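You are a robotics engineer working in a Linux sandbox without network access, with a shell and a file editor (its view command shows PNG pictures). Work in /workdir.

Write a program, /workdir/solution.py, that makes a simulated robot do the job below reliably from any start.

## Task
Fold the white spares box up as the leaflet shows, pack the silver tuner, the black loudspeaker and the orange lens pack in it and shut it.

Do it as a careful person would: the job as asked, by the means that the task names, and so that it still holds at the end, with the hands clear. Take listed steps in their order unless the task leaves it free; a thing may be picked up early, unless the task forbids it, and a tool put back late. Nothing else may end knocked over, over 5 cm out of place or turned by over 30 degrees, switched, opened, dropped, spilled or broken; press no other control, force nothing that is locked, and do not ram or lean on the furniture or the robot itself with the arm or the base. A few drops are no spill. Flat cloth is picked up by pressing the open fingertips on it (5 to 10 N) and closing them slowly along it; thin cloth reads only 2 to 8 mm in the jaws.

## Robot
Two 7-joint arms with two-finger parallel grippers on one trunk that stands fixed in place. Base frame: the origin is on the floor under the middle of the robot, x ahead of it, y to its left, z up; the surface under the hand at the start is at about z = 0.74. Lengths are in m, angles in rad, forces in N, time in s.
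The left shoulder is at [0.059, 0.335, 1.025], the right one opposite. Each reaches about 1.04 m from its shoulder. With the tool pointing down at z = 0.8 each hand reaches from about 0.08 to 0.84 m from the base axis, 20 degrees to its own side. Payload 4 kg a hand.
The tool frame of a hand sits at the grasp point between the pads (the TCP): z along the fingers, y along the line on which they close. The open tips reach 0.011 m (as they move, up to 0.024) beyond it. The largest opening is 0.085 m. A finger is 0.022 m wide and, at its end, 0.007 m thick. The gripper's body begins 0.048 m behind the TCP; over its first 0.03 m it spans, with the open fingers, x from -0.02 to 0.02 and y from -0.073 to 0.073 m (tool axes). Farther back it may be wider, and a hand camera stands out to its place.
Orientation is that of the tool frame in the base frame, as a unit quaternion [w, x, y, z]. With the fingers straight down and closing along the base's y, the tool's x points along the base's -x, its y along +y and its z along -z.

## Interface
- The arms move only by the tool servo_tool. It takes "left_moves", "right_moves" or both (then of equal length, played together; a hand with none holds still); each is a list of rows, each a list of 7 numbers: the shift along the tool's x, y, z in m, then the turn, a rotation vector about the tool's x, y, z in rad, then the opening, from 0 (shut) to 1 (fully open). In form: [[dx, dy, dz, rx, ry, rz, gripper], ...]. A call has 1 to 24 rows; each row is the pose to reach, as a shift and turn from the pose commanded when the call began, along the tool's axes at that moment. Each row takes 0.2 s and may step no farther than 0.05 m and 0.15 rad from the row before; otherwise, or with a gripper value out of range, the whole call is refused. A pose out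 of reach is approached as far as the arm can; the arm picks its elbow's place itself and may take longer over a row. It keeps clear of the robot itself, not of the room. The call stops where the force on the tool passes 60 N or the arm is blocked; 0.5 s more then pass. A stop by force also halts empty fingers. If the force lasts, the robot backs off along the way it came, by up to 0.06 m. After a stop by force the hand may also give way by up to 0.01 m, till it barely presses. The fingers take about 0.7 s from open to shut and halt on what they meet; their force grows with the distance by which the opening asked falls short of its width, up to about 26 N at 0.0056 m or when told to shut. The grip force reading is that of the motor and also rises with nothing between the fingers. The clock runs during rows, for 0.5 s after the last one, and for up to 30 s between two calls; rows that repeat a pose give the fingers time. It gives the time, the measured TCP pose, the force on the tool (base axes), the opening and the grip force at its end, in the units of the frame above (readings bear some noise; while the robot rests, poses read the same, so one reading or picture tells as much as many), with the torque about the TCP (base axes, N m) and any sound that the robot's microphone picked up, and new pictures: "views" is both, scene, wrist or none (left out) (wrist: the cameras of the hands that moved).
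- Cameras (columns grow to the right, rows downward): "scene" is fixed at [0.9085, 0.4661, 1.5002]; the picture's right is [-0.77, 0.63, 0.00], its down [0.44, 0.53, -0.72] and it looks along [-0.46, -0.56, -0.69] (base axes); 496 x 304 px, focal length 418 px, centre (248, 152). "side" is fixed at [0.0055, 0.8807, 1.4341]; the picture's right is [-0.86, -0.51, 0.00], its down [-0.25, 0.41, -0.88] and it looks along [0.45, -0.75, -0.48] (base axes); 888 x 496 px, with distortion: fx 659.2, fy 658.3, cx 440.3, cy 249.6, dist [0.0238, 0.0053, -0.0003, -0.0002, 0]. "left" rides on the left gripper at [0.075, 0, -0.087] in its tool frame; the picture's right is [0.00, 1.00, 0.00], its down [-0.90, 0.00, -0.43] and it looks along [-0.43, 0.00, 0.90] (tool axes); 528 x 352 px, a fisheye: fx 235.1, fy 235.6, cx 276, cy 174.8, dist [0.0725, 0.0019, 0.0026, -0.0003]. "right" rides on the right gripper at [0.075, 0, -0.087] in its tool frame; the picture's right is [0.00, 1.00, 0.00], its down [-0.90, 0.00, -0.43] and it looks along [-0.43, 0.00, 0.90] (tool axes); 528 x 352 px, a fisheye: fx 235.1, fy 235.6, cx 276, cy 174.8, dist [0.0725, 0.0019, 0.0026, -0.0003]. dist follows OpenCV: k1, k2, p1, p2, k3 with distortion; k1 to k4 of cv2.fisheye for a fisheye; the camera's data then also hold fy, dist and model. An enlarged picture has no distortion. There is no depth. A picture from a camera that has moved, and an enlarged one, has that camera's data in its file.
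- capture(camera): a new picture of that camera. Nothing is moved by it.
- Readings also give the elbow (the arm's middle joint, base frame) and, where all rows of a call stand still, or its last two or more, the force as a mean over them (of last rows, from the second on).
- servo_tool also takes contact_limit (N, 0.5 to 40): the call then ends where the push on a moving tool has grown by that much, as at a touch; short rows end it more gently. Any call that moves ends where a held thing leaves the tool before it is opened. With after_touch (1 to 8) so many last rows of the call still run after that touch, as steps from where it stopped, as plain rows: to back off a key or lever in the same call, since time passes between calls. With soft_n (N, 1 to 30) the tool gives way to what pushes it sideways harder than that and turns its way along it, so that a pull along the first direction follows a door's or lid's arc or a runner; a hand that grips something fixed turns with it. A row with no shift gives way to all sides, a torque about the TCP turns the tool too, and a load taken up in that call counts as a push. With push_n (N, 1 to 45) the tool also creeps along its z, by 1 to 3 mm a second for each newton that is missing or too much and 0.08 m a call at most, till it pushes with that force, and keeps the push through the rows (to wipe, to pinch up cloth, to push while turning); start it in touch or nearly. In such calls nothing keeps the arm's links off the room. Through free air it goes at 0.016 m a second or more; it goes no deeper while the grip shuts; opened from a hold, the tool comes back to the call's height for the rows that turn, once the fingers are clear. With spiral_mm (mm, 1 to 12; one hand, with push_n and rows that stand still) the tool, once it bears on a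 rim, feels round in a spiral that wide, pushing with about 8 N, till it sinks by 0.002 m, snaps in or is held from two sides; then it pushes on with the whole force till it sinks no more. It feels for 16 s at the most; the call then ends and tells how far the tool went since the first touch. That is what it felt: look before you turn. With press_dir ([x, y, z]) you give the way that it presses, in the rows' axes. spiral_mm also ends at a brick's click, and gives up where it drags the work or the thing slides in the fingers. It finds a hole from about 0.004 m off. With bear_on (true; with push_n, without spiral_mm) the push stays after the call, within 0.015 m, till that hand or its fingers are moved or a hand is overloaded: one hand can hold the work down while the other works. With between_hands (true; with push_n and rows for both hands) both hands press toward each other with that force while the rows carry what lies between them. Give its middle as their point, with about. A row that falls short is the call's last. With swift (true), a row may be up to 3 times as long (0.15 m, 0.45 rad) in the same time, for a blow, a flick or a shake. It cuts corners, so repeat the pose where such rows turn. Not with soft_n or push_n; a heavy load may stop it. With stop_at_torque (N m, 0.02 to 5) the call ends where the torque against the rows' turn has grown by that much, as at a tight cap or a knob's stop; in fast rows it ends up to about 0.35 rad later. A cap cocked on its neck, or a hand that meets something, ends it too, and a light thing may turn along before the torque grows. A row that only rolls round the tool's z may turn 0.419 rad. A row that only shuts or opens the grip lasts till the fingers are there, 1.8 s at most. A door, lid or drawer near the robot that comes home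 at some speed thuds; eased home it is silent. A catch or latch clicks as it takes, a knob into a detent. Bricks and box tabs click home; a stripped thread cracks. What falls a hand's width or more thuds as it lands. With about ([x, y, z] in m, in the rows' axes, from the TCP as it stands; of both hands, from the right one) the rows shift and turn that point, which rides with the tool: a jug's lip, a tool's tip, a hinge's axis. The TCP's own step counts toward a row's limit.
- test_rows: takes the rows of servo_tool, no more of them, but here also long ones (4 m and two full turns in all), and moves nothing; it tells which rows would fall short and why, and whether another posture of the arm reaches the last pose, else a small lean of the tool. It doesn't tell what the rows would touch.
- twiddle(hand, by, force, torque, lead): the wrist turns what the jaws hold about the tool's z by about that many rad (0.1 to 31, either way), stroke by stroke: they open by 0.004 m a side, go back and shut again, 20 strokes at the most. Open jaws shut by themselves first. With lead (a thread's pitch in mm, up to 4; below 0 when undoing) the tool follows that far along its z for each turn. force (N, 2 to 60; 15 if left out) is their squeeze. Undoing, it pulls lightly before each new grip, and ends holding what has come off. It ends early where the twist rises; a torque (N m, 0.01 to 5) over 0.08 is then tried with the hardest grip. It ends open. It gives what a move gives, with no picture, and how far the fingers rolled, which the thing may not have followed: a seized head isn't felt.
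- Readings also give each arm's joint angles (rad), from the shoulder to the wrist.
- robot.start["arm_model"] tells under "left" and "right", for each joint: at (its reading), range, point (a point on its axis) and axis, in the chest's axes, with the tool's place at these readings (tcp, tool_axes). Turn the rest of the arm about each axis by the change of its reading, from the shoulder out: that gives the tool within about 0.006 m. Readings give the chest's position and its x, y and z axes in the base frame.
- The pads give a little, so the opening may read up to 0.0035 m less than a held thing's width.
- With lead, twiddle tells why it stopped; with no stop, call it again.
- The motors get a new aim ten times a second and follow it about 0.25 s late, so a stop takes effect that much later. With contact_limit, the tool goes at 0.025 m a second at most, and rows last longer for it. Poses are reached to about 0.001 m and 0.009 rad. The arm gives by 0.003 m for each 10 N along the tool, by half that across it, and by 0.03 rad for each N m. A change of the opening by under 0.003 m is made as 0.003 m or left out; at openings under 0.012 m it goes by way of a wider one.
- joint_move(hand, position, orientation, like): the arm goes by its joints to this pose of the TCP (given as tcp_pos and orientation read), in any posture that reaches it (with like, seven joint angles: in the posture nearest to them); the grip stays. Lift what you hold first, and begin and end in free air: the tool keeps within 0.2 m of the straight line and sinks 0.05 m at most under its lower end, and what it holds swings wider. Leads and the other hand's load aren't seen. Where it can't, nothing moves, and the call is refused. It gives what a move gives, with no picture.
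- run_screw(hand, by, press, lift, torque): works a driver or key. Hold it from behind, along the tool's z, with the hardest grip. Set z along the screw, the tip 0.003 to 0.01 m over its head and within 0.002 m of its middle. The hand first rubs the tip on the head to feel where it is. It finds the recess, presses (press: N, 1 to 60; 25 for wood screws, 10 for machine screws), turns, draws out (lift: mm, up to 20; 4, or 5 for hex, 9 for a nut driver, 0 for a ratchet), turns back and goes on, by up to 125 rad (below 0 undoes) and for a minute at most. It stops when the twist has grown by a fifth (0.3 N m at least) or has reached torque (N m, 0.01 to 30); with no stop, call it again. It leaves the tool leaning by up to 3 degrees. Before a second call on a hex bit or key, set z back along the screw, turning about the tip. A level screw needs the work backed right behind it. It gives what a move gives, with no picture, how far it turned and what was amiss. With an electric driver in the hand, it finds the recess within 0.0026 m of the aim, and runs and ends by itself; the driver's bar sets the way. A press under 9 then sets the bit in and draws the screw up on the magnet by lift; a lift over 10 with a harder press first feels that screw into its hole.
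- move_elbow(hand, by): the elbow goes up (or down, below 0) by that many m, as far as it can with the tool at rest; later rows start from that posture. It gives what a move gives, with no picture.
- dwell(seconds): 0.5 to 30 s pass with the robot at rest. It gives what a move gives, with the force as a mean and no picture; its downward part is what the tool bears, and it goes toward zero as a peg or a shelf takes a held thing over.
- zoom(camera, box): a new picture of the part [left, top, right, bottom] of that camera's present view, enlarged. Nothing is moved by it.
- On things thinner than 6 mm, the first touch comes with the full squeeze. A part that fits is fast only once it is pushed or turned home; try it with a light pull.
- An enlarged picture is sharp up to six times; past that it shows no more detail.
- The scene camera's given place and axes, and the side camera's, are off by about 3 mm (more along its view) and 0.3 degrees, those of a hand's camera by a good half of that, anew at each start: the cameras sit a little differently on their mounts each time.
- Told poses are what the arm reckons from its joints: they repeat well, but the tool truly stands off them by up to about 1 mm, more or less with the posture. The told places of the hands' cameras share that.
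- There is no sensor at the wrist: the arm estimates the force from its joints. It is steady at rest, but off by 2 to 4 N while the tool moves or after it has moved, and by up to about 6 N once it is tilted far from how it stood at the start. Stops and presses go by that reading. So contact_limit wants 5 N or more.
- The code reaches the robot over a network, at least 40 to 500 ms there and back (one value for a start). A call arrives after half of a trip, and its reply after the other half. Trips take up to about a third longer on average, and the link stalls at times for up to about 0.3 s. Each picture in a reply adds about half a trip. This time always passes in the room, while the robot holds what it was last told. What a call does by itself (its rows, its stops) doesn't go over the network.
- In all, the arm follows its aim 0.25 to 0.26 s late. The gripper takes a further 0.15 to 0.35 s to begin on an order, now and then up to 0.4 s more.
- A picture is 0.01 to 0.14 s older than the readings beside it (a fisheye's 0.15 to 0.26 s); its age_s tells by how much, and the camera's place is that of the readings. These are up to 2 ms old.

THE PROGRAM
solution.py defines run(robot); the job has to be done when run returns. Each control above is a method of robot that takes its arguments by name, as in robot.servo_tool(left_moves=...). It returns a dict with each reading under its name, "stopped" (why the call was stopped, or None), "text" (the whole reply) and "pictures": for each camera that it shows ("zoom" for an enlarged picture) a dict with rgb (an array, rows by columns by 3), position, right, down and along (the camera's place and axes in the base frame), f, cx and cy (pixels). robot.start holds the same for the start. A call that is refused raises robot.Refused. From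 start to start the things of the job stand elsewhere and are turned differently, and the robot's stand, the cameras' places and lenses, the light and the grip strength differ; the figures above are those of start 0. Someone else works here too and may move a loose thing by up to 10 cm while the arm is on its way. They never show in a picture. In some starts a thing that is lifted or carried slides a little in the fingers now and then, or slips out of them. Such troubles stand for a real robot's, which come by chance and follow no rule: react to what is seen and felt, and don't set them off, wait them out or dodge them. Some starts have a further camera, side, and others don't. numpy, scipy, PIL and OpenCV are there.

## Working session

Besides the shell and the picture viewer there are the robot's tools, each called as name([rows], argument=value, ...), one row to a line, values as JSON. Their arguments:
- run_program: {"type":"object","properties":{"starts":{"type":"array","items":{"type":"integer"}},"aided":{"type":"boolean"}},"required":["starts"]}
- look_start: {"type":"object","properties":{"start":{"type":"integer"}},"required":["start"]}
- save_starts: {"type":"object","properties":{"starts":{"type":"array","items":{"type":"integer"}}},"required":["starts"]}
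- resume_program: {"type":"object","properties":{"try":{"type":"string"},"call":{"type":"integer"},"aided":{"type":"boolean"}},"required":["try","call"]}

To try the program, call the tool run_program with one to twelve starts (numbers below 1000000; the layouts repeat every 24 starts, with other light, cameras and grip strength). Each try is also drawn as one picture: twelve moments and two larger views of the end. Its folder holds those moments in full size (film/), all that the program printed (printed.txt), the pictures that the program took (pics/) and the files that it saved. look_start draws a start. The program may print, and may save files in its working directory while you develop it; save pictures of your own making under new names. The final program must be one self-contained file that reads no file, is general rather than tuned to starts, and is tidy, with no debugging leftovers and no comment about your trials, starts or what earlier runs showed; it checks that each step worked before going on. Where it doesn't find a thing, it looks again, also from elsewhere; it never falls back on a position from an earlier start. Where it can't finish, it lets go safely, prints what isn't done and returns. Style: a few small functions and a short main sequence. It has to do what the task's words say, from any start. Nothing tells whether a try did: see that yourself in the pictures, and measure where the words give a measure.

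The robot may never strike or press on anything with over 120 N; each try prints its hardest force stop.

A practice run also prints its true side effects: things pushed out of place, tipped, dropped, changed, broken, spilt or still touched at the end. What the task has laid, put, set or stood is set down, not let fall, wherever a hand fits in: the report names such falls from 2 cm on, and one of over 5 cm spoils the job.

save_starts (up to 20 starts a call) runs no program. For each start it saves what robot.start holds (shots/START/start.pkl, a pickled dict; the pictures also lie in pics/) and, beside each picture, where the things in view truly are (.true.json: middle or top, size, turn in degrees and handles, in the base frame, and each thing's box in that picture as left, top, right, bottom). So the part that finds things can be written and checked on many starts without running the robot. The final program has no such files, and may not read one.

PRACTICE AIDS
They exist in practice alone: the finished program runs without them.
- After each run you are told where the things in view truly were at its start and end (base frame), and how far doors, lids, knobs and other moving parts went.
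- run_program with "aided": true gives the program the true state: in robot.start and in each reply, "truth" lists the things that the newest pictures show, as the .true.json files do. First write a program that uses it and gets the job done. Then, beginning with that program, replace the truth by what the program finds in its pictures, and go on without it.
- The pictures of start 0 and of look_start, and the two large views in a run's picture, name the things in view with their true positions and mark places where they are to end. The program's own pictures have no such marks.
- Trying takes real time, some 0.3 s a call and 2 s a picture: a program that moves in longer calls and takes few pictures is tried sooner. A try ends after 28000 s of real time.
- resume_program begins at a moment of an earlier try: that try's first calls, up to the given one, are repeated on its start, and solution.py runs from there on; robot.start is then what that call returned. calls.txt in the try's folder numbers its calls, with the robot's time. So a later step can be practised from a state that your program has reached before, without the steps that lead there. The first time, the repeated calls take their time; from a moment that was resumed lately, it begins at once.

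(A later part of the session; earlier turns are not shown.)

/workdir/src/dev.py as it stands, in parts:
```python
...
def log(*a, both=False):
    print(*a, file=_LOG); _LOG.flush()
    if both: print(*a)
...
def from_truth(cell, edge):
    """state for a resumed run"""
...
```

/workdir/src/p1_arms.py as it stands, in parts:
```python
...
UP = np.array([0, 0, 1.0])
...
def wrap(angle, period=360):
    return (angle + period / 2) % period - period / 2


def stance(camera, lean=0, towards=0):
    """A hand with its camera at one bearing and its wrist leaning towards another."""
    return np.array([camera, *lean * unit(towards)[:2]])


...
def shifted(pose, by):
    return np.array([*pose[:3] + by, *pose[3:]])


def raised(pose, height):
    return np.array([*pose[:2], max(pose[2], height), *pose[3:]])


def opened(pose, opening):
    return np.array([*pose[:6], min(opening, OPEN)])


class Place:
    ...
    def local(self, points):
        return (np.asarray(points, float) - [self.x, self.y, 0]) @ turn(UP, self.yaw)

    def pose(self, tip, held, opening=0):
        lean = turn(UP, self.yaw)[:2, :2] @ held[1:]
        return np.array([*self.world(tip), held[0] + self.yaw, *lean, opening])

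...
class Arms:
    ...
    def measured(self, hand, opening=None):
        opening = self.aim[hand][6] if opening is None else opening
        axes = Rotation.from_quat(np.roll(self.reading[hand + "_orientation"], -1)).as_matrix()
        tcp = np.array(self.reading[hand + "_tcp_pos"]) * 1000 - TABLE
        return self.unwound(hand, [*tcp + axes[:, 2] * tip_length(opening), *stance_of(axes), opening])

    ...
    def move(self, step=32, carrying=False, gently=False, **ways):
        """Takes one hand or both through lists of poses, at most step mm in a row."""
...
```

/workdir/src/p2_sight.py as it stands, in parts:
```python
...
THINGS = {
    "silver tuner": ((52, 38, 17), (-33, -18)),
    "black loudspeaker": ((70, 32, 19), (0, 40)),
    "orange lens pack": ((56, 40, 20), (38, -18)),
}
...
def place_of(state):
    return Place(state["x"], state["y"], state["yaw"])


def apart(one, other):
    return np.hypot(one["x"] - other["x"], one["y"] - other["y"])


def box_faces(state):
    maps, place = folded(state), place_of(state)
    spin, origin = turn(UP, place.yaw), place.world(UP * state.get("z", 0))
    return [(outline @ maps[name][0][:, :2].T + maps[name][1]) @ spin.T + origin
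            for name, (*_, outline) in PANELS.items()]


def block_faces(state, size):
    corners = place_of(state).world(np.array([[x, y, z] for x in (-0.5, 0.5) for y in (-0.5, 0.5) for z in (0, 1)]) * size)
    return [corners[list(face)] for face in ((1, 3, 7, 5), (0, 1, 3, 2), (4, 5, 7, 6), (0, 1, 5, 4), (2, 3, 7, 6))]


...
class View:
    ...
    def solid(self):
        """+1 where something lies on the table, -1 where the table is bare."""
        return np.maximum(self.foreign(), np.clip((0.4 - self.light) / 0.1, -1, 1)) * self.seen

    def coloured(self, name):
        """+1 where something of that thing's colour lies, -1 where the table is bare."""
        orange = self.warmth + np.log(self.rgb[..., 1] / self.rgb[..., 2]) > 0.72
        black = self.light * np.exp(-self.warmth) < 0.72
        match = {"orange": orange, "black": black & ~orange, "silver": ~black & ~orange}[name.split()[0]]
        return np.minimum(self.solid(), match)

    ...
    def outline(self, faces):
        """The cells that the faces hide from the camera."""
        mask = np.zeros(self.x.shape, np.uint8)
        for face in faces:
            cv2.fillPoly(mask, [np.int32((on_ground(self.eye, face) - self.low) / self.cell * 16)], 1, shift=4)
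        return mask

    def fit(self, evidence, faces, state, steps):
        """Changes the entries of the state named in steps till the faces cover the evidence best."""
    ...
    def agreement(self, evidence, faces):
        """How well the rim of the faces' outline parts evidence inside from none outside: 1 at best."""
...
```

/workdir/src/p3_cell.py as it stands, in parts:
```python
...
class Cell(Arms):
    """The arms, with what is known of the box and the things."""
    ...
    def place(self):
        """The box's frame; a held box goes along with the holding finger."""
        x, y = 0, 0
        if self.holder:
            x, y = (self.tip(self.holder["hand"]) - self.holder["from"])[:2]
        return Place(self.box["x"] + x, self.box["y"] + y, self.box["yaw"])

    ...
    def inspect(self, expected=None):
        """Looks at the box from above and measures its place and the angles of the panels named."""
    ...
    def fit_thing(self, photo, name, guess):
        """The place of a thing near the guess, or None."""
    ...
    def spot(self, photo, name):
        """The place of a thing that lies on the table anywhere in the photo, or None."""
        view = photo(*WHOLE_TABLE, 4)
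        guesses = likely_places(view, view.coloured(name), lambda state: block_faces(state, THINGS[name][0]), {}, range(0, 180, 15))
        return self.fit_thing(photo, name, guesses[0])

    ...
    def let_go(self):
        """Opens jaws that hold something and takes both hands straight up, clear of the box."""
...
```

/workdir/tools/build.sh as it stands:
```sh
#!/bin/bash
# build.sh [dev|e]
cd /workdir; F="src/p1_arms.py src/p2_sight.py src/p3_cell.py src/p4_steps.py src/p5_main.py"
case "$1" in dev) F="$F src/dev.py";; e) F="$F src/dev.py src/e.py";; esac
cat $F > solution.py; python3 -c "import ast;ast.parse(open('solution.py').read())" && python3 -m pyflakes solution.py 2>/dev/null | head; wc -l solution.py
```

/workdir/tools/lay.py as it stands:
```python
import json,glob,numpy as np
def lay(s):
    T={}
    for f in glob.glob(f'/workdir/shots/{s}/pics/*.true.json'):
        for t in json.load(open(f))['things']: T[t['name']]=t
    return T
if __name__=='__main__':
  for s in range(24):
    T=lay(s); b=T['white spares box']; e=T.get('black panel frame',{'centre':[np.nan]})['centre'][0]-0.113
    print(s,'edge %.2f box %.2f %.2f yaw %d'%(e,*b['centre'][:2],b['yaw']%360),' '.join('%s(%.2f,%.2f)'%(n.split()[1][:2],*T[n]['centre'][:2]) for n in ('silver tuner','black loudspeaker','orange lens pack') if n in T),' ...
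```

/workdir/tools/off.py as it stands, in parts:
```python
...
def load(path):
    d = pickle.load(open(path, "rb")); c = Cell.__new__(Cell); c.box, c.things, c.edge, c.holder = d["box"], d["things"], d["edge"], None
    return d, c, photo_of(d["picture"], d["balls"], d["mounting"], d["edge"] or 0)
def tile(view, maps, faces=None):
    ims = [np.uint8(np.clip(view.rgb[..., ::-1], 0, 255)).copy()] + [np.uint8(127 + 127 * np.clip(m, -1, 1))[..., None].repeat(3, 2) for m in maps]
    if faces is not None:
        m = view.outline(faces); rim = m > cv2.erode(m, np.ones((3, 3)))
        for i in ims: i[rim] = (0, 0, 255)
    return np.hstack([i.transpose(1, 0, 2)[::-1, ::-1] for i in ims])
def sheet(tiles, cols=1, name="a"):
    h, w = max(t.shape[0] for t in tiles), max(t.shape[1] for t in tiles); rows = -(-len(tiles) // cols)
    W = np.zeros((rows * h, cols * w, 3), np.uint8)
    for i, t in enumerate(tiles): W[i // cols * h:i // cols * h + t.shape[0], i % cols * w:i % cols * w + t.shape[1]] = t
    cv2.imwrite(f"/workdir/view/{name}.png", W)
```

```bash
cd /workdir; for s in 26 30 36; do echo == $s; grep -nE "pick_up|lower|carry|THING|left the tool|heard" runs/097_start$s/log.txt | cut -c1-190 | head -60; done; cat runs/097_start36/printed.txt; ls runs/097_start36 | head -80
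```

```text
== 26
3:[7] THING silver tuner guess 430,-4 at 433,-10,54 err -3.0,-5.6,-1
4:[7] THING black loudspeaker guess 526,120 at 525,116,21 err 0.9,-0.5,0
5:[7] THING orange lens pack guess 618,-28 at 619,-35,162 err 1.8,-0.8,0
19:   > stopped in row 3 (right hand): the held thing left the tool; the commanded pose is now the measured one
104:   > heard: click, click
176:[181] THING silver tuner guess 430,-4 at 432,-10,52 err -3.8,-6.4,-2
177:[181] THING black loudspeaker guess 522,124 at 525,115,24 err 0.6,-1.0,3
178:[181] THING orange lens pack guess 618,-28 at 619,-35,162 err 2.1,-0.8,0
179:[182] 402s pick_up:901: L[78,-166,74]F[-1,-1,-4]w85 R[0,330,200]F[0,0,-1]w0 box[2,1,1]y0t0 
180:[183] THING silver tuner guess 432,-10 at 432,-9,56 err -3.8,-4.9,0
181:[184] 404s pick_up:908: L[78,-167,32]F[0,2,-3]w66 R[-1,329,200]F[0,0,-1]w0 box[2,1,1]y0t0 
182:[185] 406s pick_up:909: L[77,-167,3]F[0,1,-5]w66 R[-1,329,200]F[0,0,-1]w0 box[2,1,1]y0t0 
183:[186] 408s pick_up:912: L[77,-167,4]F[0,2,-3]w38g40 R[-1,329,200]F[0,0,-1]w0 box[2,1,1]y0t0 
184:[187] 411s lower:921: L[-33,-18,69]F[0,2,-4]w38g39 R[-1,330,201]F[0,0,-1]w0 box[2,1,1]y0t0 
186:[189] 415s lower:923: L[-33,-18,7]F[2,0,2]w38g39 R[-1,329,201]F[0,0,-1]w0 box[2,1,1]y0t0 
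193:[197] THING black loudspeaker guess 522,120 at 525,116,23 err 0.6,-0.5,2
194:[197] THING orange lens pack guess 618,-28 at 620,-35,162 err 2.5,-0.8,0
195:[198] 439s pick_up:901: L[-15,-292,75]F[-2,1,-4]w85 R[0,329,200]F[0,0,-2]w0 box[1,1,1]y0t0 
196:[199] THING black loudspeaker guess 525,116 at 523,117,22 err -0.9,0.6,1
197:[200] 441s pick_up:908: L[-13,-293,31]F[3,1,-4]w60 R[0,329,200]F[0,0,-1]w0 box[1,1,1]y0t0 
198:[201] 443s pick_up:909: L[-13,-294,3]F[2,0,-3]w60 R[0,329,200]F[0,0,-1]w0 box[1,1,1]y0t0 
199:[202] 445s pick_up:912: L[-14,-294,4]F[1,1,-4]w32g40 R[0,329,200]F[0,0,-1]w0 box[1,1,1]y0t0 
200:   > stopped in row 5 (left hand): the held thing left the tool; the commanded pose is now the measured one
201:[203] 447s lower:921 EXC stopped in row 5 (left hand): the held thing left the tool; : L[-12,-264,69]F[1,-2,-3]w24 R[-1,329,200]F[0,0,-2]w0 box[1,1,1]y0t0 
207:[210] THING black loudspeaker guess 514,148 at 515,140,174 err 0.8,-0.5,2
208:[210] THING orange lens pack guess 618,-24 at 619,-34,159 err 1.8,-0.5,-3
209:[211] 470s pick_up:901: L[-4,-317,74]F[3,1,-2]w85 R[0,330,200]F[0,1,0]w0 box[2,2,1]y0t0 
210:[212] THING black loudspeaker guess 515,140 at 513,142,172 err -0.8,1.0,0
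211:[213] 472s pick_up:908: L[-3,-318,33]F[2,0,-4]w60 R[0,330,200]F[0,0,-1]w0 box[2,2,1]y0t0 
212:[214] 474s pick_up:909: L[-3,-318,4]F[1,0,-1]w60 R[0,330,200]F[0,0,-1]w0 box[2,2,1]y0t0 
213:[215] 476s pick_up:912: L[-3,-318,4]F[1,1,-3]w32g40 R[0,330,200]F[0,0,-1]w0 box[2,2,1]y0t0 
214:[216] 482s lower:921: L[0,40,71]F[0,1,-3]w32g39 R[0,330,199]F[0,0,-1]w0 box[2,2,1]y0t0 
216:[218] 486s lower:923: L[-1,41,8]F[1,0,-1]w32g40 R[0,330,200]F[-1,0,-1]w0 box[2,2,1]y0t0 
223:[226] THING orange lens pack guess 618,-28 at 619,-34,162 err 1.8,0.4,0
224:[227] 510s pick_up:901: L[-109,-143,75]F[1,2,-3]w85 R[1,331,200]F[-1,0,0]w0 box[2,2,1]y0t0 
225:[228] THING orange lens pack guess 619,-34 at 615,-33,160 err -2.0,0.8,-2
226:[229] 513s pick_up:908: L[-105,-144,32]F[2,1,-4]w68 R[1,331,200]F[-1,0,0]w0 box[2,2,1]y0t0 
227:[230] 515s pick_up:909: L[-105,-143,4]F[1,1,-3]w68 R[1,331,200]F[-1,0,0]w0 box[2,2,1]y0t0 
228:[231] 517s pick_up:912: L[-106,-144,4]F[-1,-1,0]w40g39 R[1,331,200]F[-1,0,0]w0 box[2,2,1]y0t0 
229:[232] 520s lower:921: L[38,-18,71]F[1,1,-5]w40g38 R[1,331,200]F[-1,1,0]w0 box[2,2,1]y0t0 
231:[234] 524s lower:923: L[38,-19,7]F[2,-2,0]w40g38 R[1,331,200]F[-1,1,0]w0 box[2,2,1]y0t0 
== 30
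3:[7] THING silver tuner guess 374,244 at 378,232,174 err -7.5,0.0,-1
4:[7] THING black loudspeaker guess 350,80 at 354,73,140 err 1.5,0.2,-4
5:[7] THING orange lens pack guess 582,204 at 581,192,86 err -1.1,1.0,0
108:   > stopped in row 3 (left hand): the held thing left the tool; the commanded pose is now the measured one
109:   > stopped in row 1 (left hand): the held thing left the tool; the commanded pose is now the measured one
118:   > stopped in row 2 (left hand): the held thing left the tool; the commanded pose is now the measured one
124:   > heard: click, click
195:[200] THING silver tuner guess 374,244 at 380,233,176 err -6.0,0.8,0
196:[200] THING black loudspeaker guess 350,84 at 354,74,145 err 1.5,1.2,1
197:[200] THING orange lens pack guess 582,204 at 581,192,86 err -0.8,1.0,-0
198:[201] 396s pick_up:901: L[84,-297,77]F[1,-1,-1]w85 R[-1,331,198]F[-1,-1,-1]w0 box[1,2,1]y0t0 
199:[202] THING silver tuner guess 380,233 at 381,232,176 err -4.9,0.0,0
200:[203] 397s pick_up:908: L[83,-296,34]F[1,-1,0]w66 R[-1,331,198]F[-1,-1,-1]w0 box[1,2,1]y0t0 
201:[204] 399s pick_up:909: L[83,-297,7]F[1,1,0]w66 R[-1,331,198]F[-1,-1,-1]w0 box[1,2,1]y0t0 
202:[205] 401s pick_up:912: L[83,-297,7]F[1,-1,-1]w38g28 R[-1,331,198]F[-1,-1,-1]w0 box[1,2,1]y0t0 
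203:[206] 404s lower:921: L[-33,-17,70]F[3,-1,0]w38g28 R[-1,331,198]F[-1,-1,-1]w0 box[1,2,1]y0t0 
205:[208] 408s lower:923: L[-34,-17,9]F[3,-1,7]w38g28 R[-1,331,198]F[-1,-1,-1]w0 box[1,2,1]y0t0 
212:[216] THING black loudspeaker guess 350,84 at 354,74,147 err 1.1,0.5,3
213:[216] THING orange lens pack guess 582,204 at 580,190,86 err -1.5,-0.9,-0
214:[217] 433s pick_up:901: L[110,-137,75]F[1,0,1]w85 R[-1,331,198]F[1,-1,-1]w0 box[1,2,1]y0t0 
215:[218] THING black loudspeaker guess 354,74 at 356,72,142 err 2.6,-1.0,-2
216:[219] 434s pick_up:908: L[109,-137,33]F[1,-1,0]w60 R[-1,331,198]F[0,-1,-1]w0 box[1,2,1]y0t0 
217:[220] 436s pick_up:909: L[109,-136,5]F[2,-2,1]w60 R[-1,331,198]F[0,0,-1]w0 box[1,2,1]y0t0 
218:[221] 437s pick_up:912: L[108,-136,6]F[2,-1,-1]w32g23 R[-1,331,198]F[0,0,-1]w0 box[1,2,1]y0t0 
219:   > stopped in row 5 (left hand): the held thing left the tool; the commanded pose is now the measured one
220:[222] 439s lower:921 EXC stopped in row 5 (left hand): the held thing left the tool; : L[97,-116,71]F[3,0,-1]w23 R[0,331,198]F[0,-1,-1]w0 box[1,2,1]y0t0 
226:[229] THING black loudspeaker guess 338,84 at 348,65,110 err 1.1,1.2,-0
227:[229] THING orange lens pack guess 582,204 at 580,192,87 err -1.5,1.0,1
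228:[230] 460s pick_up:901: L[116,-130,74]F[1,-1,0]w85 R[0,330,200]F[-2,-1,0]w0 box[1,2,1]y0t0 
229:[231] THING black loudspeaker guess 348,65 at 349,61,111 err 1.9,-2.9,1
230:[232] 461s pick_up:908: L[116,-126,31]F[-1,1,0]w60 R[0,330,200]F[-2,-1,0]w0 box[1,2,1]y0t0 
231:[233] 463s pick_up:909: L[115,-126,4]F[1,0,0]w60 R[0,330,200]F[-1,-1,0]w0 box[1,2,1]y0t0 
232:[234] 464s pick_up:912: L[115,-126,4]F[1,-2,-1]w32g24 R[0,330,200]F[-1,-1,0]w0 box[1,2,1]y0t0 
233:[235] 468s lower:921: L[0,41,69]F[1,0,-2]w32g23 R[0,330,200]F[-1,-1,0]w0 box[1,2,1]y0t0 
235:[237] 471s lower:923: L[0,40,7]F[2,-1,4]w32g23 R[0,330,200]F[-1,-1,0]w0 box[1,2,1]y0t0 
242:[245] THING orange lens pack guess 582,204 at 582,192,86 err -0.4,1.0,0
243:[246] 493s pick_up:901: L[-118,-256,75]F[1,0,0]w85 R[0,330,200]F[-1,-1,0]w0 box[1,2,1]y0t0 
244:[247] THING orange lens pack guess 582,192 at 582,192,88 err -0.4,0.6,2
245:[248] 495s pick_up:908: L[-118,-256,32]F[1,1,-1]w68 R[0,330,200]F[-1,-1,0]w0 box[1,2,1]y0t0 
246:[249] 496s pick_up:909: L[-118,-256,4]F[0,0,0]w68 R[0,330,200]F[-1,-1,0]w0 box[1,2,1]y0t0 
247:[250] 498s pick_up:912: L[-117,-256,4]F[1,0,-1]w40g28 R[0,330,200]F[-1,-1,0]w0 box[1,2,1]y0t0 
248:[251] 502s lower:921: L[38,-17,71]F[2,0,1]w40g28 R[0,330,200]F[-1,-1,0]w0 box[1,2,1]y0t0 
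250:[253] 506s lower:923: L[38,-17,7]F[2,-1,6]w40g28 R[0,330,200]F[-1,-1,0]w0 box[1,2,1]y0t0 
== 36
3:[7] THING silver tuner guess 486,140 at 488,128,117 err -1.5,2.0,0
4:[7] THING black loudspeaker guess 378,204 at 387,189,148 err 1.4,-2.4,-0
5:[7] THING orange lens pack guess 582,204 at 583,192,6 err 3.1,-4.0,1
31:   > stopped in row 3 (right hand): the held thing left the tool; the commanded pose is now the measured one
105:   > stopped in row 3 (left hand): the held thing left the tool; the commanded pose is now the measured one
109:   > stopped in row 2 (left hand): the held thing left the tool; the commanded pose is now the measured one
113:   > stopped in row 2 (left hand): the held thing left the tool; the commanded pose is now the measured one
114:   > stopped in row 1 (left hand): the held thing left the tool; the commanded pose is now the measured one
121:   > heard: click, click
190:[195] THING silver tuner guess 486,136 at 488,128,120 err -1.5,1.8,3
191:[195] THING black loudspeaker guess 378,200 at 386,188,150 err 0.2,-3.0,2
192:[195] THING orange lens pack guess 582,208 at 580,194,2 err 0.5,-1.5,-4
193:[196] 384s pick_up:901: L[69,-222,75]F[1,3,1]w85 R[0,330,199]F[-1,-1,-1]w0 box[2,2,1]y0t0 
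194:[197] THING black loudspeaker guess 386,188 at 386,191,148 err -0.1,-0.4,0
195:[198] 385s pick_up:908: L[69,-224,31]F[1,1,-1]w60 R[0,330,199]F[-1,-1,-1]w0 box[2,2,1]y0t0 
196:[199] 387s pick_up:909: L[69,-224,4]F[0,-1,2]w60 R[0,330,199]F[-1,-1,-1]w0 box[2,2,1]y0t0 
197:[200] 388s pick_up:912: L[68,-224,4]F[1,1,1]w32g21 R[0,330,199]F[-1,-1,-1]w0 box[2,2,1]y0t0 
198:[201] 392s lower:921: L[-1,40,71]F[0,2,1]w32g21 R[0,330,199]F[-1,-1,0]w0 box[2,2,1]y0t0 
200:[203] 396s lower:923: L[0,41,7]F[0,2,5]w32g21 R[0,330,199]F[-1,-1,0]w0 box[2,2,1]y0t0 
207:[211] THING silver tuner guess 486,136 at 488,127,114 err -0.8,1.0,-3
208:[211] THING orange lens pack guess 582,204 at 583,192,4 err 2.8,-4.0,-0
209:[212] 421s pick_up:901: L[-34,-161,75]F[0,0,1]w85 R[0,330,199]F[-2,-1,-2]w0 box[2,2,1]y0t0 
210:[213] THING silver tuner guess 488,127 at 486,132,117 err -3.0,5.5,0
211:[214] 422s pick_up:908: L[-31,-165,32]F[0,2,1]w66 R[0,330,199]F[-2,-1,-2]w0 box[2,2,1]y0t0 
212:[215] 424s pick_up:909: L[-31,-166,4]F[-1,1,0]w66 R[0,330,199]F[-2,0,-2]w0 box[2,2,1]y0t0 
213:[216] 426s pick_up:912: L[-31,-165,3]F[0,0,-2]w38g25 R[0,330,199]F[-2,-1,-2]w0 box[2,2,1]y0t0 
214:[217] 430s lower:921: L[-34,-17,71]F[-1,0,-1]w38g25 R[0,330,199]F[-2,-1,-2]w0 box[2,2,1]y0t0 
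216:[219] 433s lower:923: L[-34,-17,6]F[1,-2,2]w38g25 R[0,330,199]F[-2,-1,-2]w0 box[2,2,1]y0t0 
223:[227] THING orange lens pack guess 582,204 at 583,192,6 err 3.1,-4.0,1
224:[228] 455s pick_up:901: L[-129,-227,75]F[-2,0,2]w85 R[0,330,199]F[0,-2,0]w0 box[2,2,1]y0t0 
225:[229] THING orange lens pack guess 583,192 at 578,195,6 err -2.1,-0.6,1
226:[230] 457s pick_up:908: L[-124,-230,32]F[0,0,3]w68 R[0,330,199]F[0,-2,0]w0 box[2,2,1]y0t0 
227:[231] 458s pick_up:909: L[-124,-230,4]F[0,2,2]w68 R[0,330,199]F[0,-2,0]w0 box[2,2,1]y0t0 
228:[232] 461s pick_up:912: L[-125,-230,5]F[1,2,1]w40g25 R[0,330,199]F[0,-2,0]w0 box[2,2,1]y0t0 
229:   > stopped in row 12 (left hand): the held thing left the tool; the commanded pose is now the measured one
230:[233] 464s lower:921 EXC stopped in row 12 (left hand): the held thing left the tool;: L[-2,-70,70]F[0,0,0]w32 R[0,330,199]F[0,-2,0]w0 box[2,2,1]y0t0 
236:[240] THING orange lens pack guess 486,80 true [0.488, 0.073, 0.75]
238:[242] THING orange lens pack guess 490,80 true [0.488, 0.073, 0.75]
240:[244] THING orange lens pack guess 490,80 at 493,71,183 err 5.0,-2.0,1
241:[245] 489s pick_up:901: L[-39,-107,75]F[1,0,2]w85 R[0,330,200]F[0,0,-1]w0 box[2,2,1]y0t0 
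242:[246] THING orange lens pack guess 493,71 at 486,71,183 err -1.8,-2.0,1
243:[247] 491s pick_up:908: L[-34,-104,36]F[0,3,7]w73 R[0,330,200]F[0,-1,0]w0 box[1,-12,1]y1t0 
245:[248] 492s pick_up:909: L[-33,-104,23]F[0,2,5]w71 R[0,330,200]F[0,-1,0]w0 box[0,-20,1]y2t0 BW=22 
251:[255] THING orange lens pack guess 486,96 true [0.487, 0.09, 0.75]
253:[257] THING orange lens pack guess 486,100 true [0.487, 0.09, 0.75]
255:[259] THING orange lens pack guess 490,96 true [0.487, 0.09, 0.75]
257:[262] THING orange lens pack guess 490,104 true [0.487, 0.09, 0.75]
259:[264] THING orange lens pack guess 478,104 true [0.487, 0.09, 0.75]
carry: stopped in row 12 (left hand): the held thing left the tool; the commanded pose is now the measured one
carry: a finger came down on the orange lens pack
Stopped: not packed: orange lens pack. Not done: packing, shutting the box
calls.txt
film
film.png
fit009.png
fit012.png
fit016.png
fit018.png
fit026.png
fit028.png
fit038.png
fit040.png
fit069.png
fit071.png
fit082.png
fit084.png
fit095.png
fit097.png
fit131.png
fit133.png
fit139.png
fit141.png
fit151.png
fit155.png
fit191.png
fit202.png
fit207.png
fit218.png
fit223.png
fit236.png
fit251.png
log.txt
photo004.pkl
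photo007.pkl
photo009.pkl
photo012.pkl
photo016.pkl
photo018.pkl
photo026.pkl
photo028.pkl
photo038.pkl
photo040.pkl
photo069.pkl
photo071.pkl
photo082.pkl
photo084.pkl
photo095.pkl
photo097.pkl
photo131.pkl
photo133.pkl
photo139.pkl
photo141.pkl
photo151.pkl
photo155.pkl
photo191.pkl
photo195.pkl
photo197.pkl
photo202.pkl
photo207.pkl
photo211.pkl
photo213.pkl
photo218.pkl
photo223.pkl
photo227.pkl
photo229.pkl
photo236.pkl
photo240.pkl
photo242.pkl
photo244.pkl
photo246.pkl
photo251.pkl
photo255.pkl
photo257.pkl
photo259.pkl
photo262.pkl
photo264.pkl
pics
printed.txt
solution.py
```

```bash
cd /workdir; python3 tools/lay.py
```

```text
0 edge 0.40 box 0.56 -0.21 yaw 181 tu(0.51,0.18) lo(0.69,0.08) le(0.53,0.07) frame y 0.36
1 edge 0.40 box 0.62 -0.09 yaw 133 tu(0.62,0.16) lo(0.71,0.17) le(0.50,0.09) frame y 0.41
2 edge nan box 0.51 -0.28 yaw 188 tu(0.44,-0.00) lo(0.52,0.12) le(0.62,-0.03) frame y nan
3 edge nan box 0.56 -0.21 yaw 176 tu(0.44,0.09) lo(0.72,0.01) le(0.53,0.05) frame y nan
4 edge 0.35 box 0.53 -0.11 yaw 152 tu(0.68,0.22) lo(0.48,0.15) le(0.57,0.15) frame y 0.41
5 edge 0.35 box 0.54 -0.27 yaw 147 tu(0.55,0.08) lo(0.69,-0.05) le(0.67,0.05) frame y 0.32
6 edge 0.30 box 0.53 -0.06 yaw 168 tu(0.39,0.23) lo(0.35,0.07) le(0.58,0.19) frame y 0.41
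7 edge nan box 0.50 -0.18 yaw 142 tu(0.47,0.06) lo(0.56,0.12) le(0.68,0.07) frame y nan
8 edge 0.35 box 0.50 -0.18 yaw 207 tu(0.50,0.12) lo(0.40,0.14) le(0.69,0.03) frame y 0.36
9 edge 0.40 box 0.58 -0.06 yaw 198 tu(0.57,0.24) lo(0.79,0.24) le(0.71,0.13) frame y 0.41
10 edge 0.40 box 0.63 -0.09 yaw 190 tu(0.49,0.16) lo(0.46,0.23) le(0.73,0.12) frame y 0.47
11 edge 0.40 box 0.60 -0.20 yaw 153 tu(0.46,0.09) lo(0.53,0.17) le(0.80,0.07) frame y 0.36
12 edge nan box 0.49 -0.12 yaw 174 tu(0.49,0.13) lo(0.39,0.19) le(0.58,0.20) frame y nan
13 edge 0.35 box 0.57 -0.14 yaw 162 tu(0.46,0.19) lo(0.59,0.14) le(0.70,0.18) frame y 0.41
14 edge 0.45 box 0.60 -0.16 yaw 182 tu(0.69,0.13) lo(0.60,0.23) le(0.85,0.10) frame y 0.41
15 edge 0.35 box 0.48 -0.18 yaw 181 tu(0.73,-0.02) lo(0.44,0.07) le(0.63,0.02) frame y 0.27
16 edge 0.45 box 0.59 -0.10 yaw 156 tu(0.73,0.11) lo(0.59,0.15) le(0.87,0.02) frame y 0.32
17 edge 0.45 box 0.60 -0.18 yaw 218 tu(0.77,-0.06) lo(0.66,0.11) le(0.86,0.11) frame y 0.36
18 edge 0.40 box 0.56 -0.05 yaw 168 tu(0.52,0.27) lo(0.68,0.18) le(0.46,0.18) frame y 0.47
19 edge 0.50 box 0.64 -0.21 yaw 194 tu(0.73,0.06) lo(0.81,0.14) le(0.63,0.02) frame y 0.36
20 edge nan box 0.56 -0.07 yaw 211 tu(0.47,0.21) lo(0.59,0.26) le(0.70,0.10) frame y nan
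21 edge nan box 0.55 -0.11 yaw 194 tu(0.45,0.19) lo(0.66,0.11) le(0.59,0.28) frame y nan
22 edge 0.45 box 0.64 -0.14 yaw 182 tu(0.53,0.23) lo(0.67,0.17) le(0.76,0.20) frame y 0.41
23 edge 0.45 box 0.68 -0.29 yaw 171 tu(0.56,0.00) lo(0.76,0.00) le(0.54,0.08) frame y 0.27
```

View /workdir/runs/097_start36/film.png

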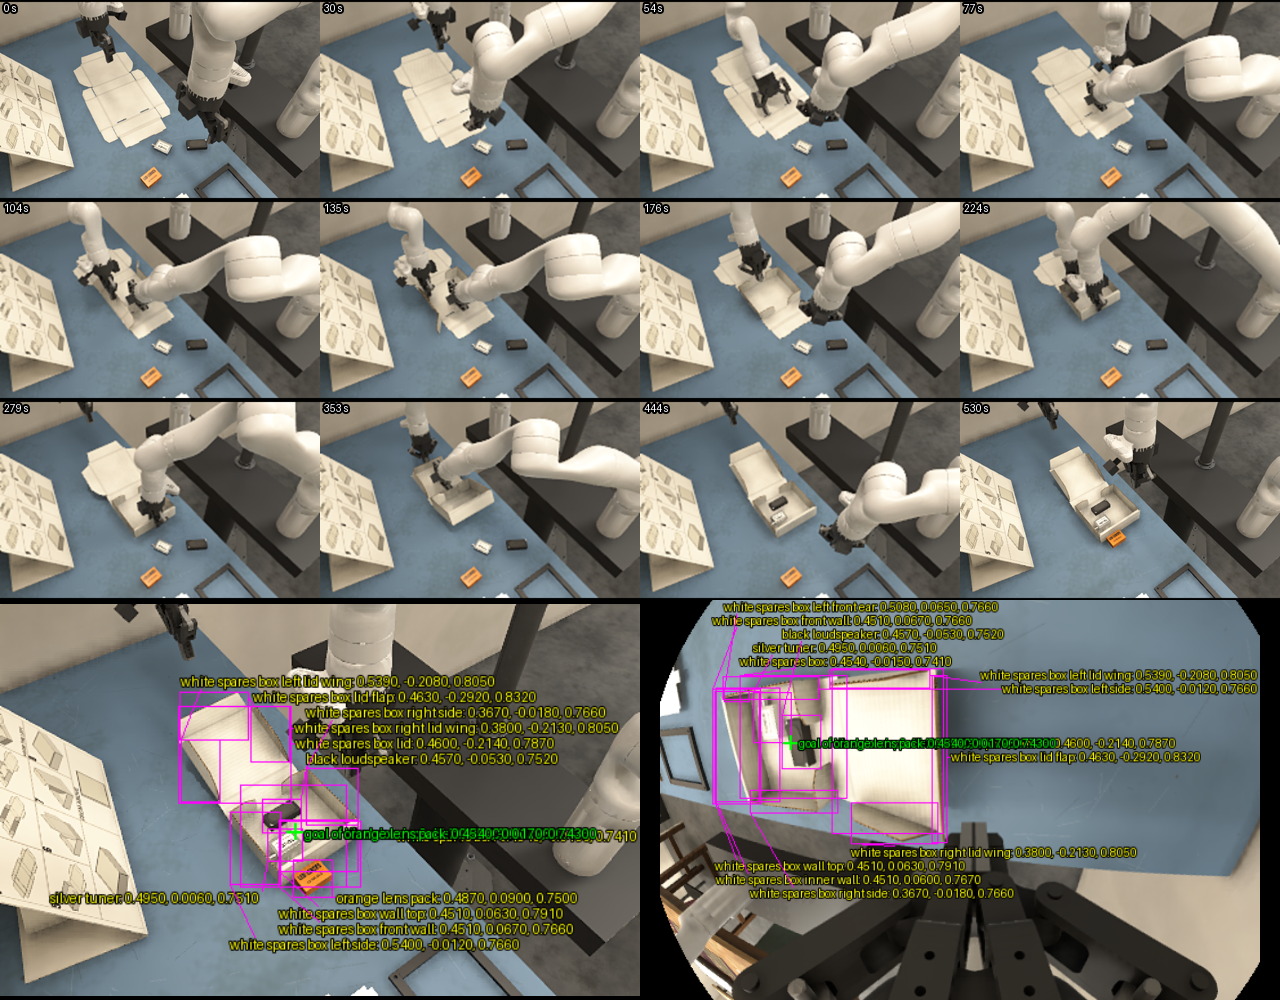

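```bash
cd /workdir; python3 - <<'E'
import json,glob,collections
c=collections.Counter()
for f in glob.glob('shots/*/pics/*.true.json'):
    t=json.load(open(f)); t=t if isinstance(t,list) else t.get('things',t)
    for x in t: c[x['name']]+=1
for k,v in c.most_common(): print(v,k)
E
ls runs/*/photo*.pkl | wc -l
```

```text
96 white spares box
96 silver tuner
96 white spares box inside
96 black loudspeaker
96 orange lens pack
96 white spares box back wall
96 white spares box right back ear
92 white spares box right side
84 white spares box lid
84 white spares box right lid wing
80 white spares box right front ear
76 white spares box front wall
72 white spares box left side
72 black panel frame
68 white spares box left back ear
52 white spares box wall top
44 white spares box inner wall
40 small diffuser
32 white spares box left lid wing
20 white spares box lid flap
20 plate rest
20 white spares box left front ear
4 short light strip
4 leaflet
748
```

```bash
cd /workdir; python3 - <<'E'
import json,glob,collections
for n in range(24):
    d={}
    for f in glob.glob(f'shots/{n}/pics/*.true.json'):
        t=json.load(open(f)); t=t if isinstance(t,list) else t.get('things',t)
        for x in t:
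            if 'spares' not in x['name'] and x['name'] not in('silver tuner','black loudspeaker','orange lens pack'): d[x['name']]=x
    print(n,' | '.join(f"{k} {[round(a,2) for a in v['centre'][:2]]} {v.get('size') if n<9 else ''}" for k,v in d.items()))
E
cat > tools/t11.py <<'E'
"""every left photo of the recent runs: spot each thing, compare with truth"""
import sys; sys.path.insert(0, "/workdir/tools")
from off import *
from multiprocessing import Pool
def one(p):
    d=pickle.load(open(p,"rb"))
    if d["hand"]!="left" or "x" not in d["box"]: return []
    d,c,ph=load(p); out=[]
    for name in THINGS:
        t=d["truth"].get(name)
        if not t or name not in d["fresh"]: continue
        tx,ty=t["centre"][0]*1000,t["centre"][1]*1000
        loc=place_of(d["box"]).local([tx,ty,0]); inside=abs(loc[0])<85 and abs(loc[1])<80
        if d["caller"]=="search": s=c.spot(ph,name)
        elif name in d["things"] and apart(d["things"][name],dict(x=d["balls"][0][0][0]/2+d["balls"][3][0][0]/2,y=d["balls"][0][0][1]/2+d["balls"][3][0][1]/2))<25: s=c.fit_thing(ph,name,d["things"][name])
        else: continue
        if s: e=np.hypot(s["x"]-tx,s["y"]-ty); out.append((p,name,d["caller"],"ok" if e<9 and abs(wrap(s["yaw"]-t["yaw"],180))<10 else "BAD",round(e,1),round(wrap(s["yaw"]-t["yaw"],180))))
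        else: out.append((p,name,d["caller"],"inside" if inside else "NONE",round(tx),round(ty)))
    return out
if __name__=="__main__":
    R=sum(Pool(4).map(one,sorted(sum((glob.glob(f"/workdir/runs/{a}*/photo*.pkl") for a in sys.argv[1:]),[]))),[])
    import collections; print(collections.Counter(r[3] for r in R))
    for r in R:
        if r[3] in("BAD","NONE"): print(r[0][14:-4],*r[1:])
E
nproc; time python3 tools/t11.py 089 09
```

```text
0 black panel frame [0.52, 0.36] [0.228, 0.148, 0.009] | small diffuser [0.7, 0.35] [0.266, 0.142, 0.002]
1 black panel frame [0.52, 0.41] [0.228, 0.148, 0.009] | small diffuser [0.7, 0.41] [0.266, 0.142, 0.002]
2 
3 
4 black panel frame [0.47, 0.41] [0.228, 0.148, 0.009] | small diffuser [0.65, 0.41] [0.266, 0.142, 0.002] | plate rest [0.65, 0.41] [0.15, 0.1, 0.02]
5 black panel frame [0.47, 0.32] [0.228, 0.148, 0.009]
6 black panel frame [0.42, 0.41] [0.228, 0.148, 0.009] | small diffuser [0.6, 0.41] [0.266, 0.142, 0.002]
7 
8 small diffuser [0.65, 0.35] [0.266, 0.142, 0.002] | black panel frame [0.47, 0.36] [0.228, 0.148, 0.009] | plate rest [0.65, 0.35] [0.15, 0.1, 0.02]
9 black panel frame [0.52, 0.41] 
10 black panel frame [0.52, 0.47]  | small diffuser [0.7, 0.46] 
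11 black panel frame [0.52, 0.36] 
12 leaflet [0.82, -0.21] 
13 black panel frame [0.47, 0.41]  | small diffuser [0.65, 0.41]  | plate rest [0.65, 0.41] 
14 black panel frame [0.57, 0.41] 
15 black panel frame [0.47, 0.27] 
16 black panel frame [0.57, 0.32] 
17 black panel frame [0.57, 0.36] 
18 black panel frame [0.52, 0.47]  | small diffuser [0.7, 0.46]  | plate rest [0.7, 0.46] 
19 black panel frame [0.62, 0.36]  | small diffuser [0.8, 0.35] 
20 
21 
22 black panel frame [0.57, 0.41] 
23 black panel frame [0.57, 0.27]  | small diffuser [0.75, 0.26]  | plate rest [0.75, 0.26]  | short light strip [0.54, 0.49] 
2
Counter({'ok': 238, 'inside': 84, 'NONE': 19, 'BAD': 4})
089_start17/photo239 silver tuner search NONE 768 -82
089_start17/photo251 silver tuner search NONE 766 -88
089_start17/photo263 silver tuner search NONE 763 -94
089_start17/photo265 silver tuner search BAD 4.4 -13
089_start17/photo276 silver tuner search NONE 761 -99
089_start17/photo288 silver tuner search NONE 759 -105
089_start17/photo290 silver tuner search BAD 4.9 -10
089_start17/photo301 silver tuner search NONE 756 -110
089_start6/photo005 silver tuner search BAD 9.4 1
090_start16/photo005 black loudspeaker search NONE 589 147
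090_start16/photo007 black loudspeaker search NONE 589 147
090_start16/photo009 black loudspeaker search NONE 589 147
090_start16/photo208 silver tuner pick_up BAD 9.6 2
097_start27/photo007 orange lens pack search NONE 525 49
097_start27/photo196 orange lens pack search NONE 525 49
097_start27/photo214 orange lens pack search NONE 525 49
097_start36/photo240 orange lens pack search NONE 488 73
097_start36/photo242 orange lens pack search NONE 488 73
097_start36/photo255 orange lens pack search NONE 487 90
097_start36/photo257 orange lens pack search NONE 487 90
097_start36/photo259 orange lens pack search NONE 487 90
097_start36/photo262 orange lens pack search NONE 487 90
097_start36/photo264 orange lens pack search NONE 487 90
real	0m15.360s
user	0m24.211s
sys	0m3.803s
```

```bash
cd /workdir; cat > tools/t12.py <<'E'
import sys; sys.path.insert(0, "/workdir/tools")
from off import *
from multiprocessing import Pool
def one(p):
    d=pickle.load(open(p,"rb"))
    if d["hand"]!="left" or "x" not in d["box"]: return []
    d,c,ph=load(p); out=[]
    for name in THINGS:
        t=d["truth"].get(name)
        if not t or name not in d["fresh"]: continue
        g=dict(x=t["centre"][0]*1000,y=t["centre"][1]*1000,yaw=t["yaw"])
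        loc=place_of(d["box"]).local([g["x"],g["y"],0])
        if abs(loc[0])<85 and abs(loc[1])<80: continue
        try: v=ph((g["x"]-100,g["y"]-100),(g["x"]+100,g["y"]+100),0.8)
        except Trouble: continue
        v.seen&=cv2.dilate(v.outline(box_faces(d["box"])),np.ones((7,7)))==0
        faces=lambda s: block_faces(s, THINGS[name][0]); so=v.solid(); s,_=v.fit(so,faces,g,{"x":6,"y":6,"yaw":12}); body=v.outline(faces(s))>0
        if (body&v.seen).sum()<0.5*body.sum(): continue
        out.append((name,p[14:-4],round(v.agreement(so,faces(s)),2),*[round(float((v.coloured(n)[body&v.seen]>0).mean()),2) for n in THINGS],round((body&v.seen).sum()/body.sum(),2)))
    return out
if __name__=="__main__":
    R=sum(Pool(2).map(one,sorted(sum((glob.glob(f"/workdir/runs/{a}*/photo*.pkl") for a in sys.argv[1:]),[]))),[])
    for i,name in enumerate(THINGS):
        r=[x for x in R if x[0]==name]; a=np.array([x[2:] for x in r]); print(name,len(r),"min",a.min(0),"p10",np.percentile(a,10,axis=0).round(2),"max",a.max(0))
        for x in sorted(r,key=lambda x:x[3+i])[:4]+sorted(r,key=lambda x:x[2])[:3]: print("    ",x[1:])
E
python3 tools/t12.py 089 09
```

```text
silver tuner 86 min [0.49 0.65 0.   0.   0.55] p10 [0.55 0.78 0.   0.   1.  ] max [0.9  1.   0.29 0.02 1.  ]
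     ('095_start23/photo216', 0.72, 0.65, 0.29, 0.01, np.float64(1.0))
     ('089_start17/photo276', 0.55, 0.74, 0.08, 0.0, np.float64(0.55))
     ('089_start17/photo263', 0.5, 0.76, 0.05, 0.0, np.float64(0.72))
     ('089_start17/photo219', 0.53, 0.77, 0.04, 0.0, np.float64(1.0))
     ('089_start17/photo229', 0.49, 0.77, 0.03, 0.0, np.float64(0.96))
     ('089_start17/photo239', 0.49, 0.8, 0.03, 0.0, np.float64(0.82))
     ('089_start17/photo263', 0.5, 0.76, 0.05, 0.0, np.float64(0.72))
black loudspeaker 79 min [0.68 0.01 0.83 0.   1.  ] p10 [0.71 0.01 0.85 0.   1.  ] max [0.93 0.03 0.96 0.   1.  ]
     ('092_start5/photo007', 0.7, 0.02, 0.83, 0.0, np.float64(1.0))
     ('095_start5/photo007', 0.71, 0.02, 0.83, 0.0, np.float64(1.0))
     ('095_start5/photo208', 0.71, 0.02, 0.83, 0.0, np.float64(1.0))
     ('095_start5/photo225', 0.71, 0.02, 0.83, 0.0, np.float64(1.0))
     ('090_start19/photo219', 0.68, 0.01, 0.85, 0.0, np.float64(1.0))
     ('089_start19/photo005', 0.69, 0.02, 0.86, 0.0, np.float64(1.0))
     ('090_start19/photo005', 0.7, 0.02, 0.86, 0.0, np.float64(1.0))
orange lens pack 114 min [0.49 0.   0.   0.33 0.55] p10 [0.55 0.01 0.   0.68 0.92] max [0.92 0.66 0.08 0.99 1.  ]
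     ('097_start36/photo257', 0.63, 0.66, 0.01, 0.33, np.float64(0.89))
     ('089_start0/photo179', 0.79, 0.48, 0.04, 0.48, np.float64(0.67))
     ('097_start27/photo007', 0.54, 0.47, 0.02, 0.5, np.float64(1.0))
     ('097_start27/photo196', 0.53, 0.43, 0.02, 0.55, np.float64(1.0))
     ('097_start36/photo227', 0.49, 0.02, 0.03, 0.96, np.float64(1.0))
     ('097_start36/photo007', 0.52, 0.01, 0.01, 0.99, np.float64(1.0))
     ('097_start27/photo196', 0.53, 0.43, 0.02, 0.55, np.float64(1.0))
```

```bash
cd /workdir; cat > tools/t13.py <<'E'
"""difference of successive overlook photos while packing"""
import sys; sys.path.insert(0, "/workdir/tools")
from off import *
T=[]
for run in sys.argv[1:]:
    P=[p for p in sorted(glob.glob(f"/workdir/runs/{run}/photo*.pkl"))]; L=[]
    for p in P:
        d,c,ph=load(p)
        if d["caller"]=="inspect" and d["box"]["flap"]>20 and d["box"]["lid"]<45: L.append((d,c,ph))
    for (d0,c0,p0),(d1,c1,p1) in list(zip(L,L[1:]))[:3]:
        b0,b1=d0["place"],d1["place"]
        v0,v1=(p((b[0]-100,b[1]-100),(b[0]+99.5,b[1]+99.5),1) for p,b in ((p0,b0),(p1,b1)))
        r=np.log(cv2.blur(v1.rgb,(3,3))/cv2.blur(v0.rgb,(3,3))); r-=np.median(r,axis=(0,1)); e=np.clip(abs(r).max(axis=2)/0.1-1,-1,1)
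        T.append(tile(v1,[e]))
sheet(T,3)
E
python3 tools/t13.py 097_start26 097_start27 097_start30 095_start10 095_start5
```

```text
(no output)
```

View /workdir/view/a.png

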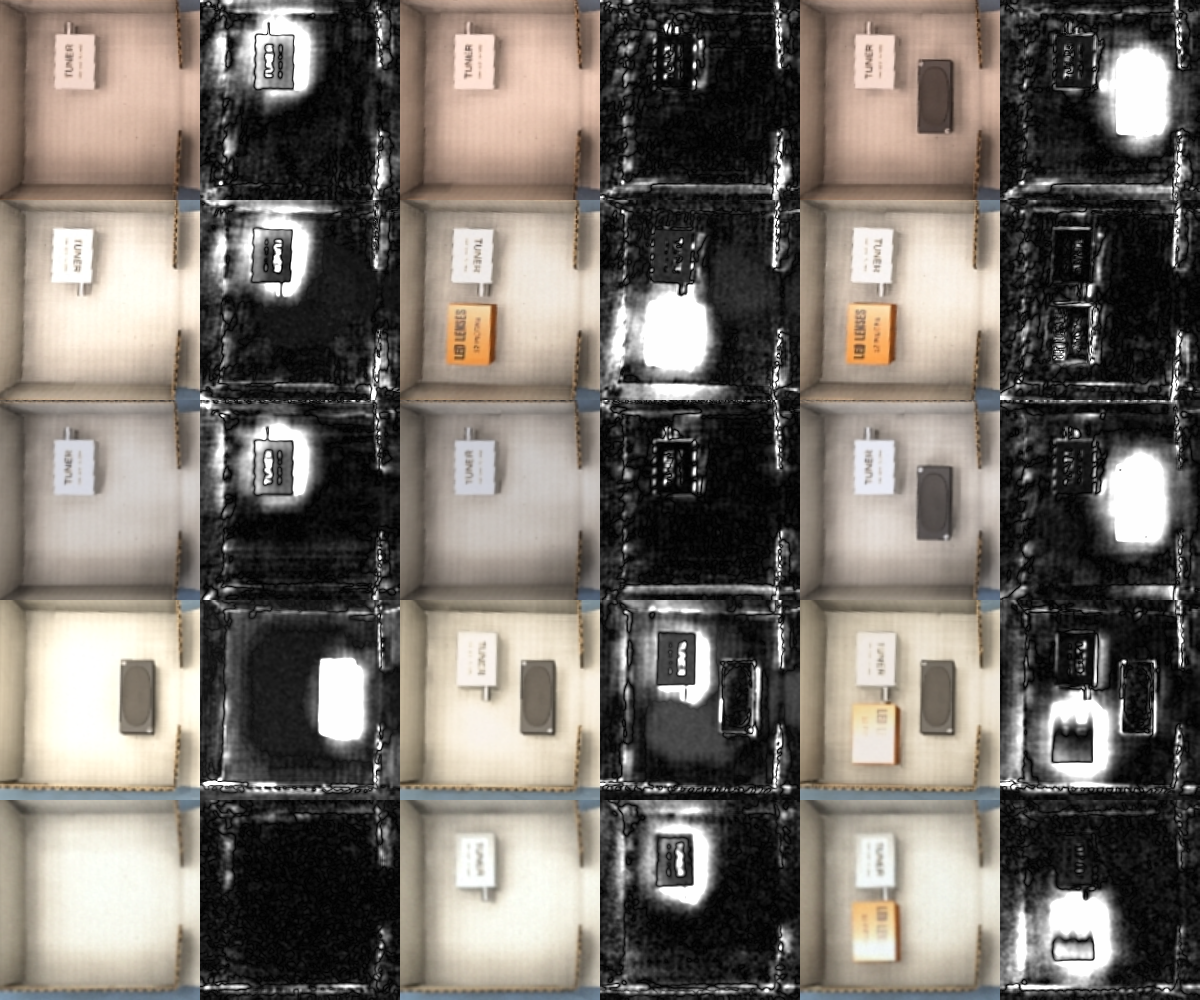

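```bash
cd /workdir; sed -n 228,236p runs/097_start36/calls.txt | cut -c1-150; cat > src/e.py <<'E'
def run(robot):
    cell = Cell(robot); from_truth(cell, 300)
    cell.aim["left"] = cell.measured("left", 31)
    goal = opened(cell.place.pose([38, -18, 70], stance(180)), 31)
    try:
        cell.move(step=34, carrying=True, left=[raised(cell.aim["left"], 70), opened(cell.place.pose([0, -130, 70], stance(180)), 31), goal])
        cell.move(step=8, carrying=True, gently=True, left=[shifted(goal, -UP * 65)])
    except Trouble as t:
        print(t)
    cell.let_go(); cell.inspect()
E
sh tools/build.sh e
```

```text
228 455.4 s servo_tool
229 455.5 s capture
230 456.8 s servo_tool
231 458.5 s servo_tool
232 460.7 s servo_tool
233 463.6 s servo_tool
234 464.6 s servo_tool
235 469.4 s servo_tool
236 469.5 s capture
1207 solution.py
```

resume_program(try="097_start36", call=232, aided=true)

```text
start 36: the program ran to its end; ended at 472 s after 7 calls; force stops 0; side effects: none; picture: runs/098_start36/film.png
truly, at the start (base frame, m): white spares box middle [0.489, -0.119, 0.741], turned 174.0 degrees; silver tuner middle [0.489, 0.126, 0.748], turned -63.0 degrees; white spares box inside top [0.489, -0.121, 0.743], turned 174.0 degrees; black loudspeaker middle [0.386, 0.191, 0.749], turned -32.0 degrees; orange lens pack middle [0.58, 0.196, 0.75], turned -175.0 degrees; white spares box left side middle [0.6, -0.131, 0.741], turned to 0.0 degrees (shut 90.0, open 0.0); white spares box back wall middle [0.478, -0.225, 0.741], turned to -0.0 degrees (shut 90.0, open 0.0); white spares box left back ear middle [0.589, -0.236, 0.741], turned to 0.0 degrees (shut 90.0, open 0.0); white spares box front wall middle [0.501, -0.013, 0.741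], turned to -0.0 degrees (shut 90.0, open 0.0); white spares box right side middle [0.379, -0.107, 0.741], turned to 0.0 degrees (shut 90.0, open 0.0); white spares box left front ear middle [0.611, -0.024, 0.741], turned to -0.0 degrees (shut 90.0, open 0.0); white spares box wall top middle [0.504, 0.015, 0.741], turned to -0.0 degrees (shut 90.0, open 0.0); white spares box right back ear middle [0.368, -0.212, 0.741], turned to 0.0 degrees (shut 90.0, open 0.0); white spares box lid middle [0.467, -0.325, 0.741], turned to 0.0 degrees (shut 90.0, open 0.0); white spares box inner wall middle [0.507, 0.042, 0.741], turned to 0.0 degrees (shut 90.0, open 0.0); white spares box left lid wing middle [0.567, -0.339, 0.741], turned to 0.0 degrees (shut 90.0, open 0.0)
truly, at the end (base frame, m): white spares box middle [0.452, -0.037, 0.741], turned 180.0 degrees; silver tuner middle [0.494, -0.018, 0.751], turned 0.0 degrees; white spares box inside top [0.452, -0.039, 0.743], turned 180.0 degrees; black loudspeaker middle [0.454, -0.075, 0.752], turned 0.0 degrees; orange lens pack middle [0.453, 0.092, 0.75], turned -180.0 degrees; white spares box right back ear middle [0.392, -0.117, 0.766], turned to 85.5 degrees (shut 90.0, open 0.0); white spares box right lid wing middle [0.372, -0.23, 0.809], turned to 96.7 degrees (shut 90.0, open 0.0); white spares box right side middle [0.365, -0.037, 0.766], turned to 89.3 degrees (shut 90.0, open 0.0); black panel frame middle [0.416, 0.415, 0.744], turned -90.0 degrees; white spares box back wall middle [0.452, -0.141, 0.751], turned to 23.4 degrees (shut 90.0, open 0.0); white spares box lid middle [0.452, -0.234, 0.79], turned to -0.8 degrees (shut 90.0, open 0.0); white spares box wall top middle [0.452, 0.042, 0.791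], turned to 85.2 degrees (shut 90.0, open 0.0); white spares box left back ear middle [0.511, -0.117, 0.766], turned to 87.2 degrees (shut 90.0, open 0.0); white spares box right front ear middle [0.395, 0.042, 0.766], turned to 89.6 degrees (shut 90.0, open 0.0); white spares box inner wall middle [0.452, 0.038, 0.767], turned to 94.0 degrees (shut 90.0, open 0.0); white spares box left lid wing middle [0.531, -0.23, 0.809], turned to 98.7 degrees (shut 90.0, open 0.0)
truly, parts that move: white spares box left side turns from 90 (shut) to 0 (open) degrees: 0 at the start, 0 to 161.1 on the way, 89.3 at the end; white spares box back wall turns from 90 (shut) to 0 (open) degrees: -0 at the start, -2.2 to 78.6 on the way, 23.4 at the end; white spares box left back ear turns from 90 (shut) to 0 (open) degrees: 0 at the start, -78.7 to 170.5 on the way, 87.2 at the end; white spares box front wall turns from 90 (shut) to 0 (open) degrees: -0 at the start, -0.1 to 92.2 on the way, 89.4 at the end; white spares box right side turns from 90 (shut) to 0 (open) degrees: 0 at the start, 0 to 160.6 on the way, 89.3 at the end; white spares box left front ear turns from 90 (shut) to 0 (open) degrees: -0 at the start, -78.7 to 168.5 on the way, 89.6 at the end; white spares box wall top turns from 90 (shut) to 0 (open) degrees: -0 at the start, -0 to 91.7 on the way, 85.2 at the end; white spares box right back ear turns from 90 (shut) to 0 (open) degrees: 0 at the start, -77.5 to 166.9 on the way, 85.5 at the end
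stopped in row 10 (left hand): the held thing left the tool; the commanded pose is now the measured one
```

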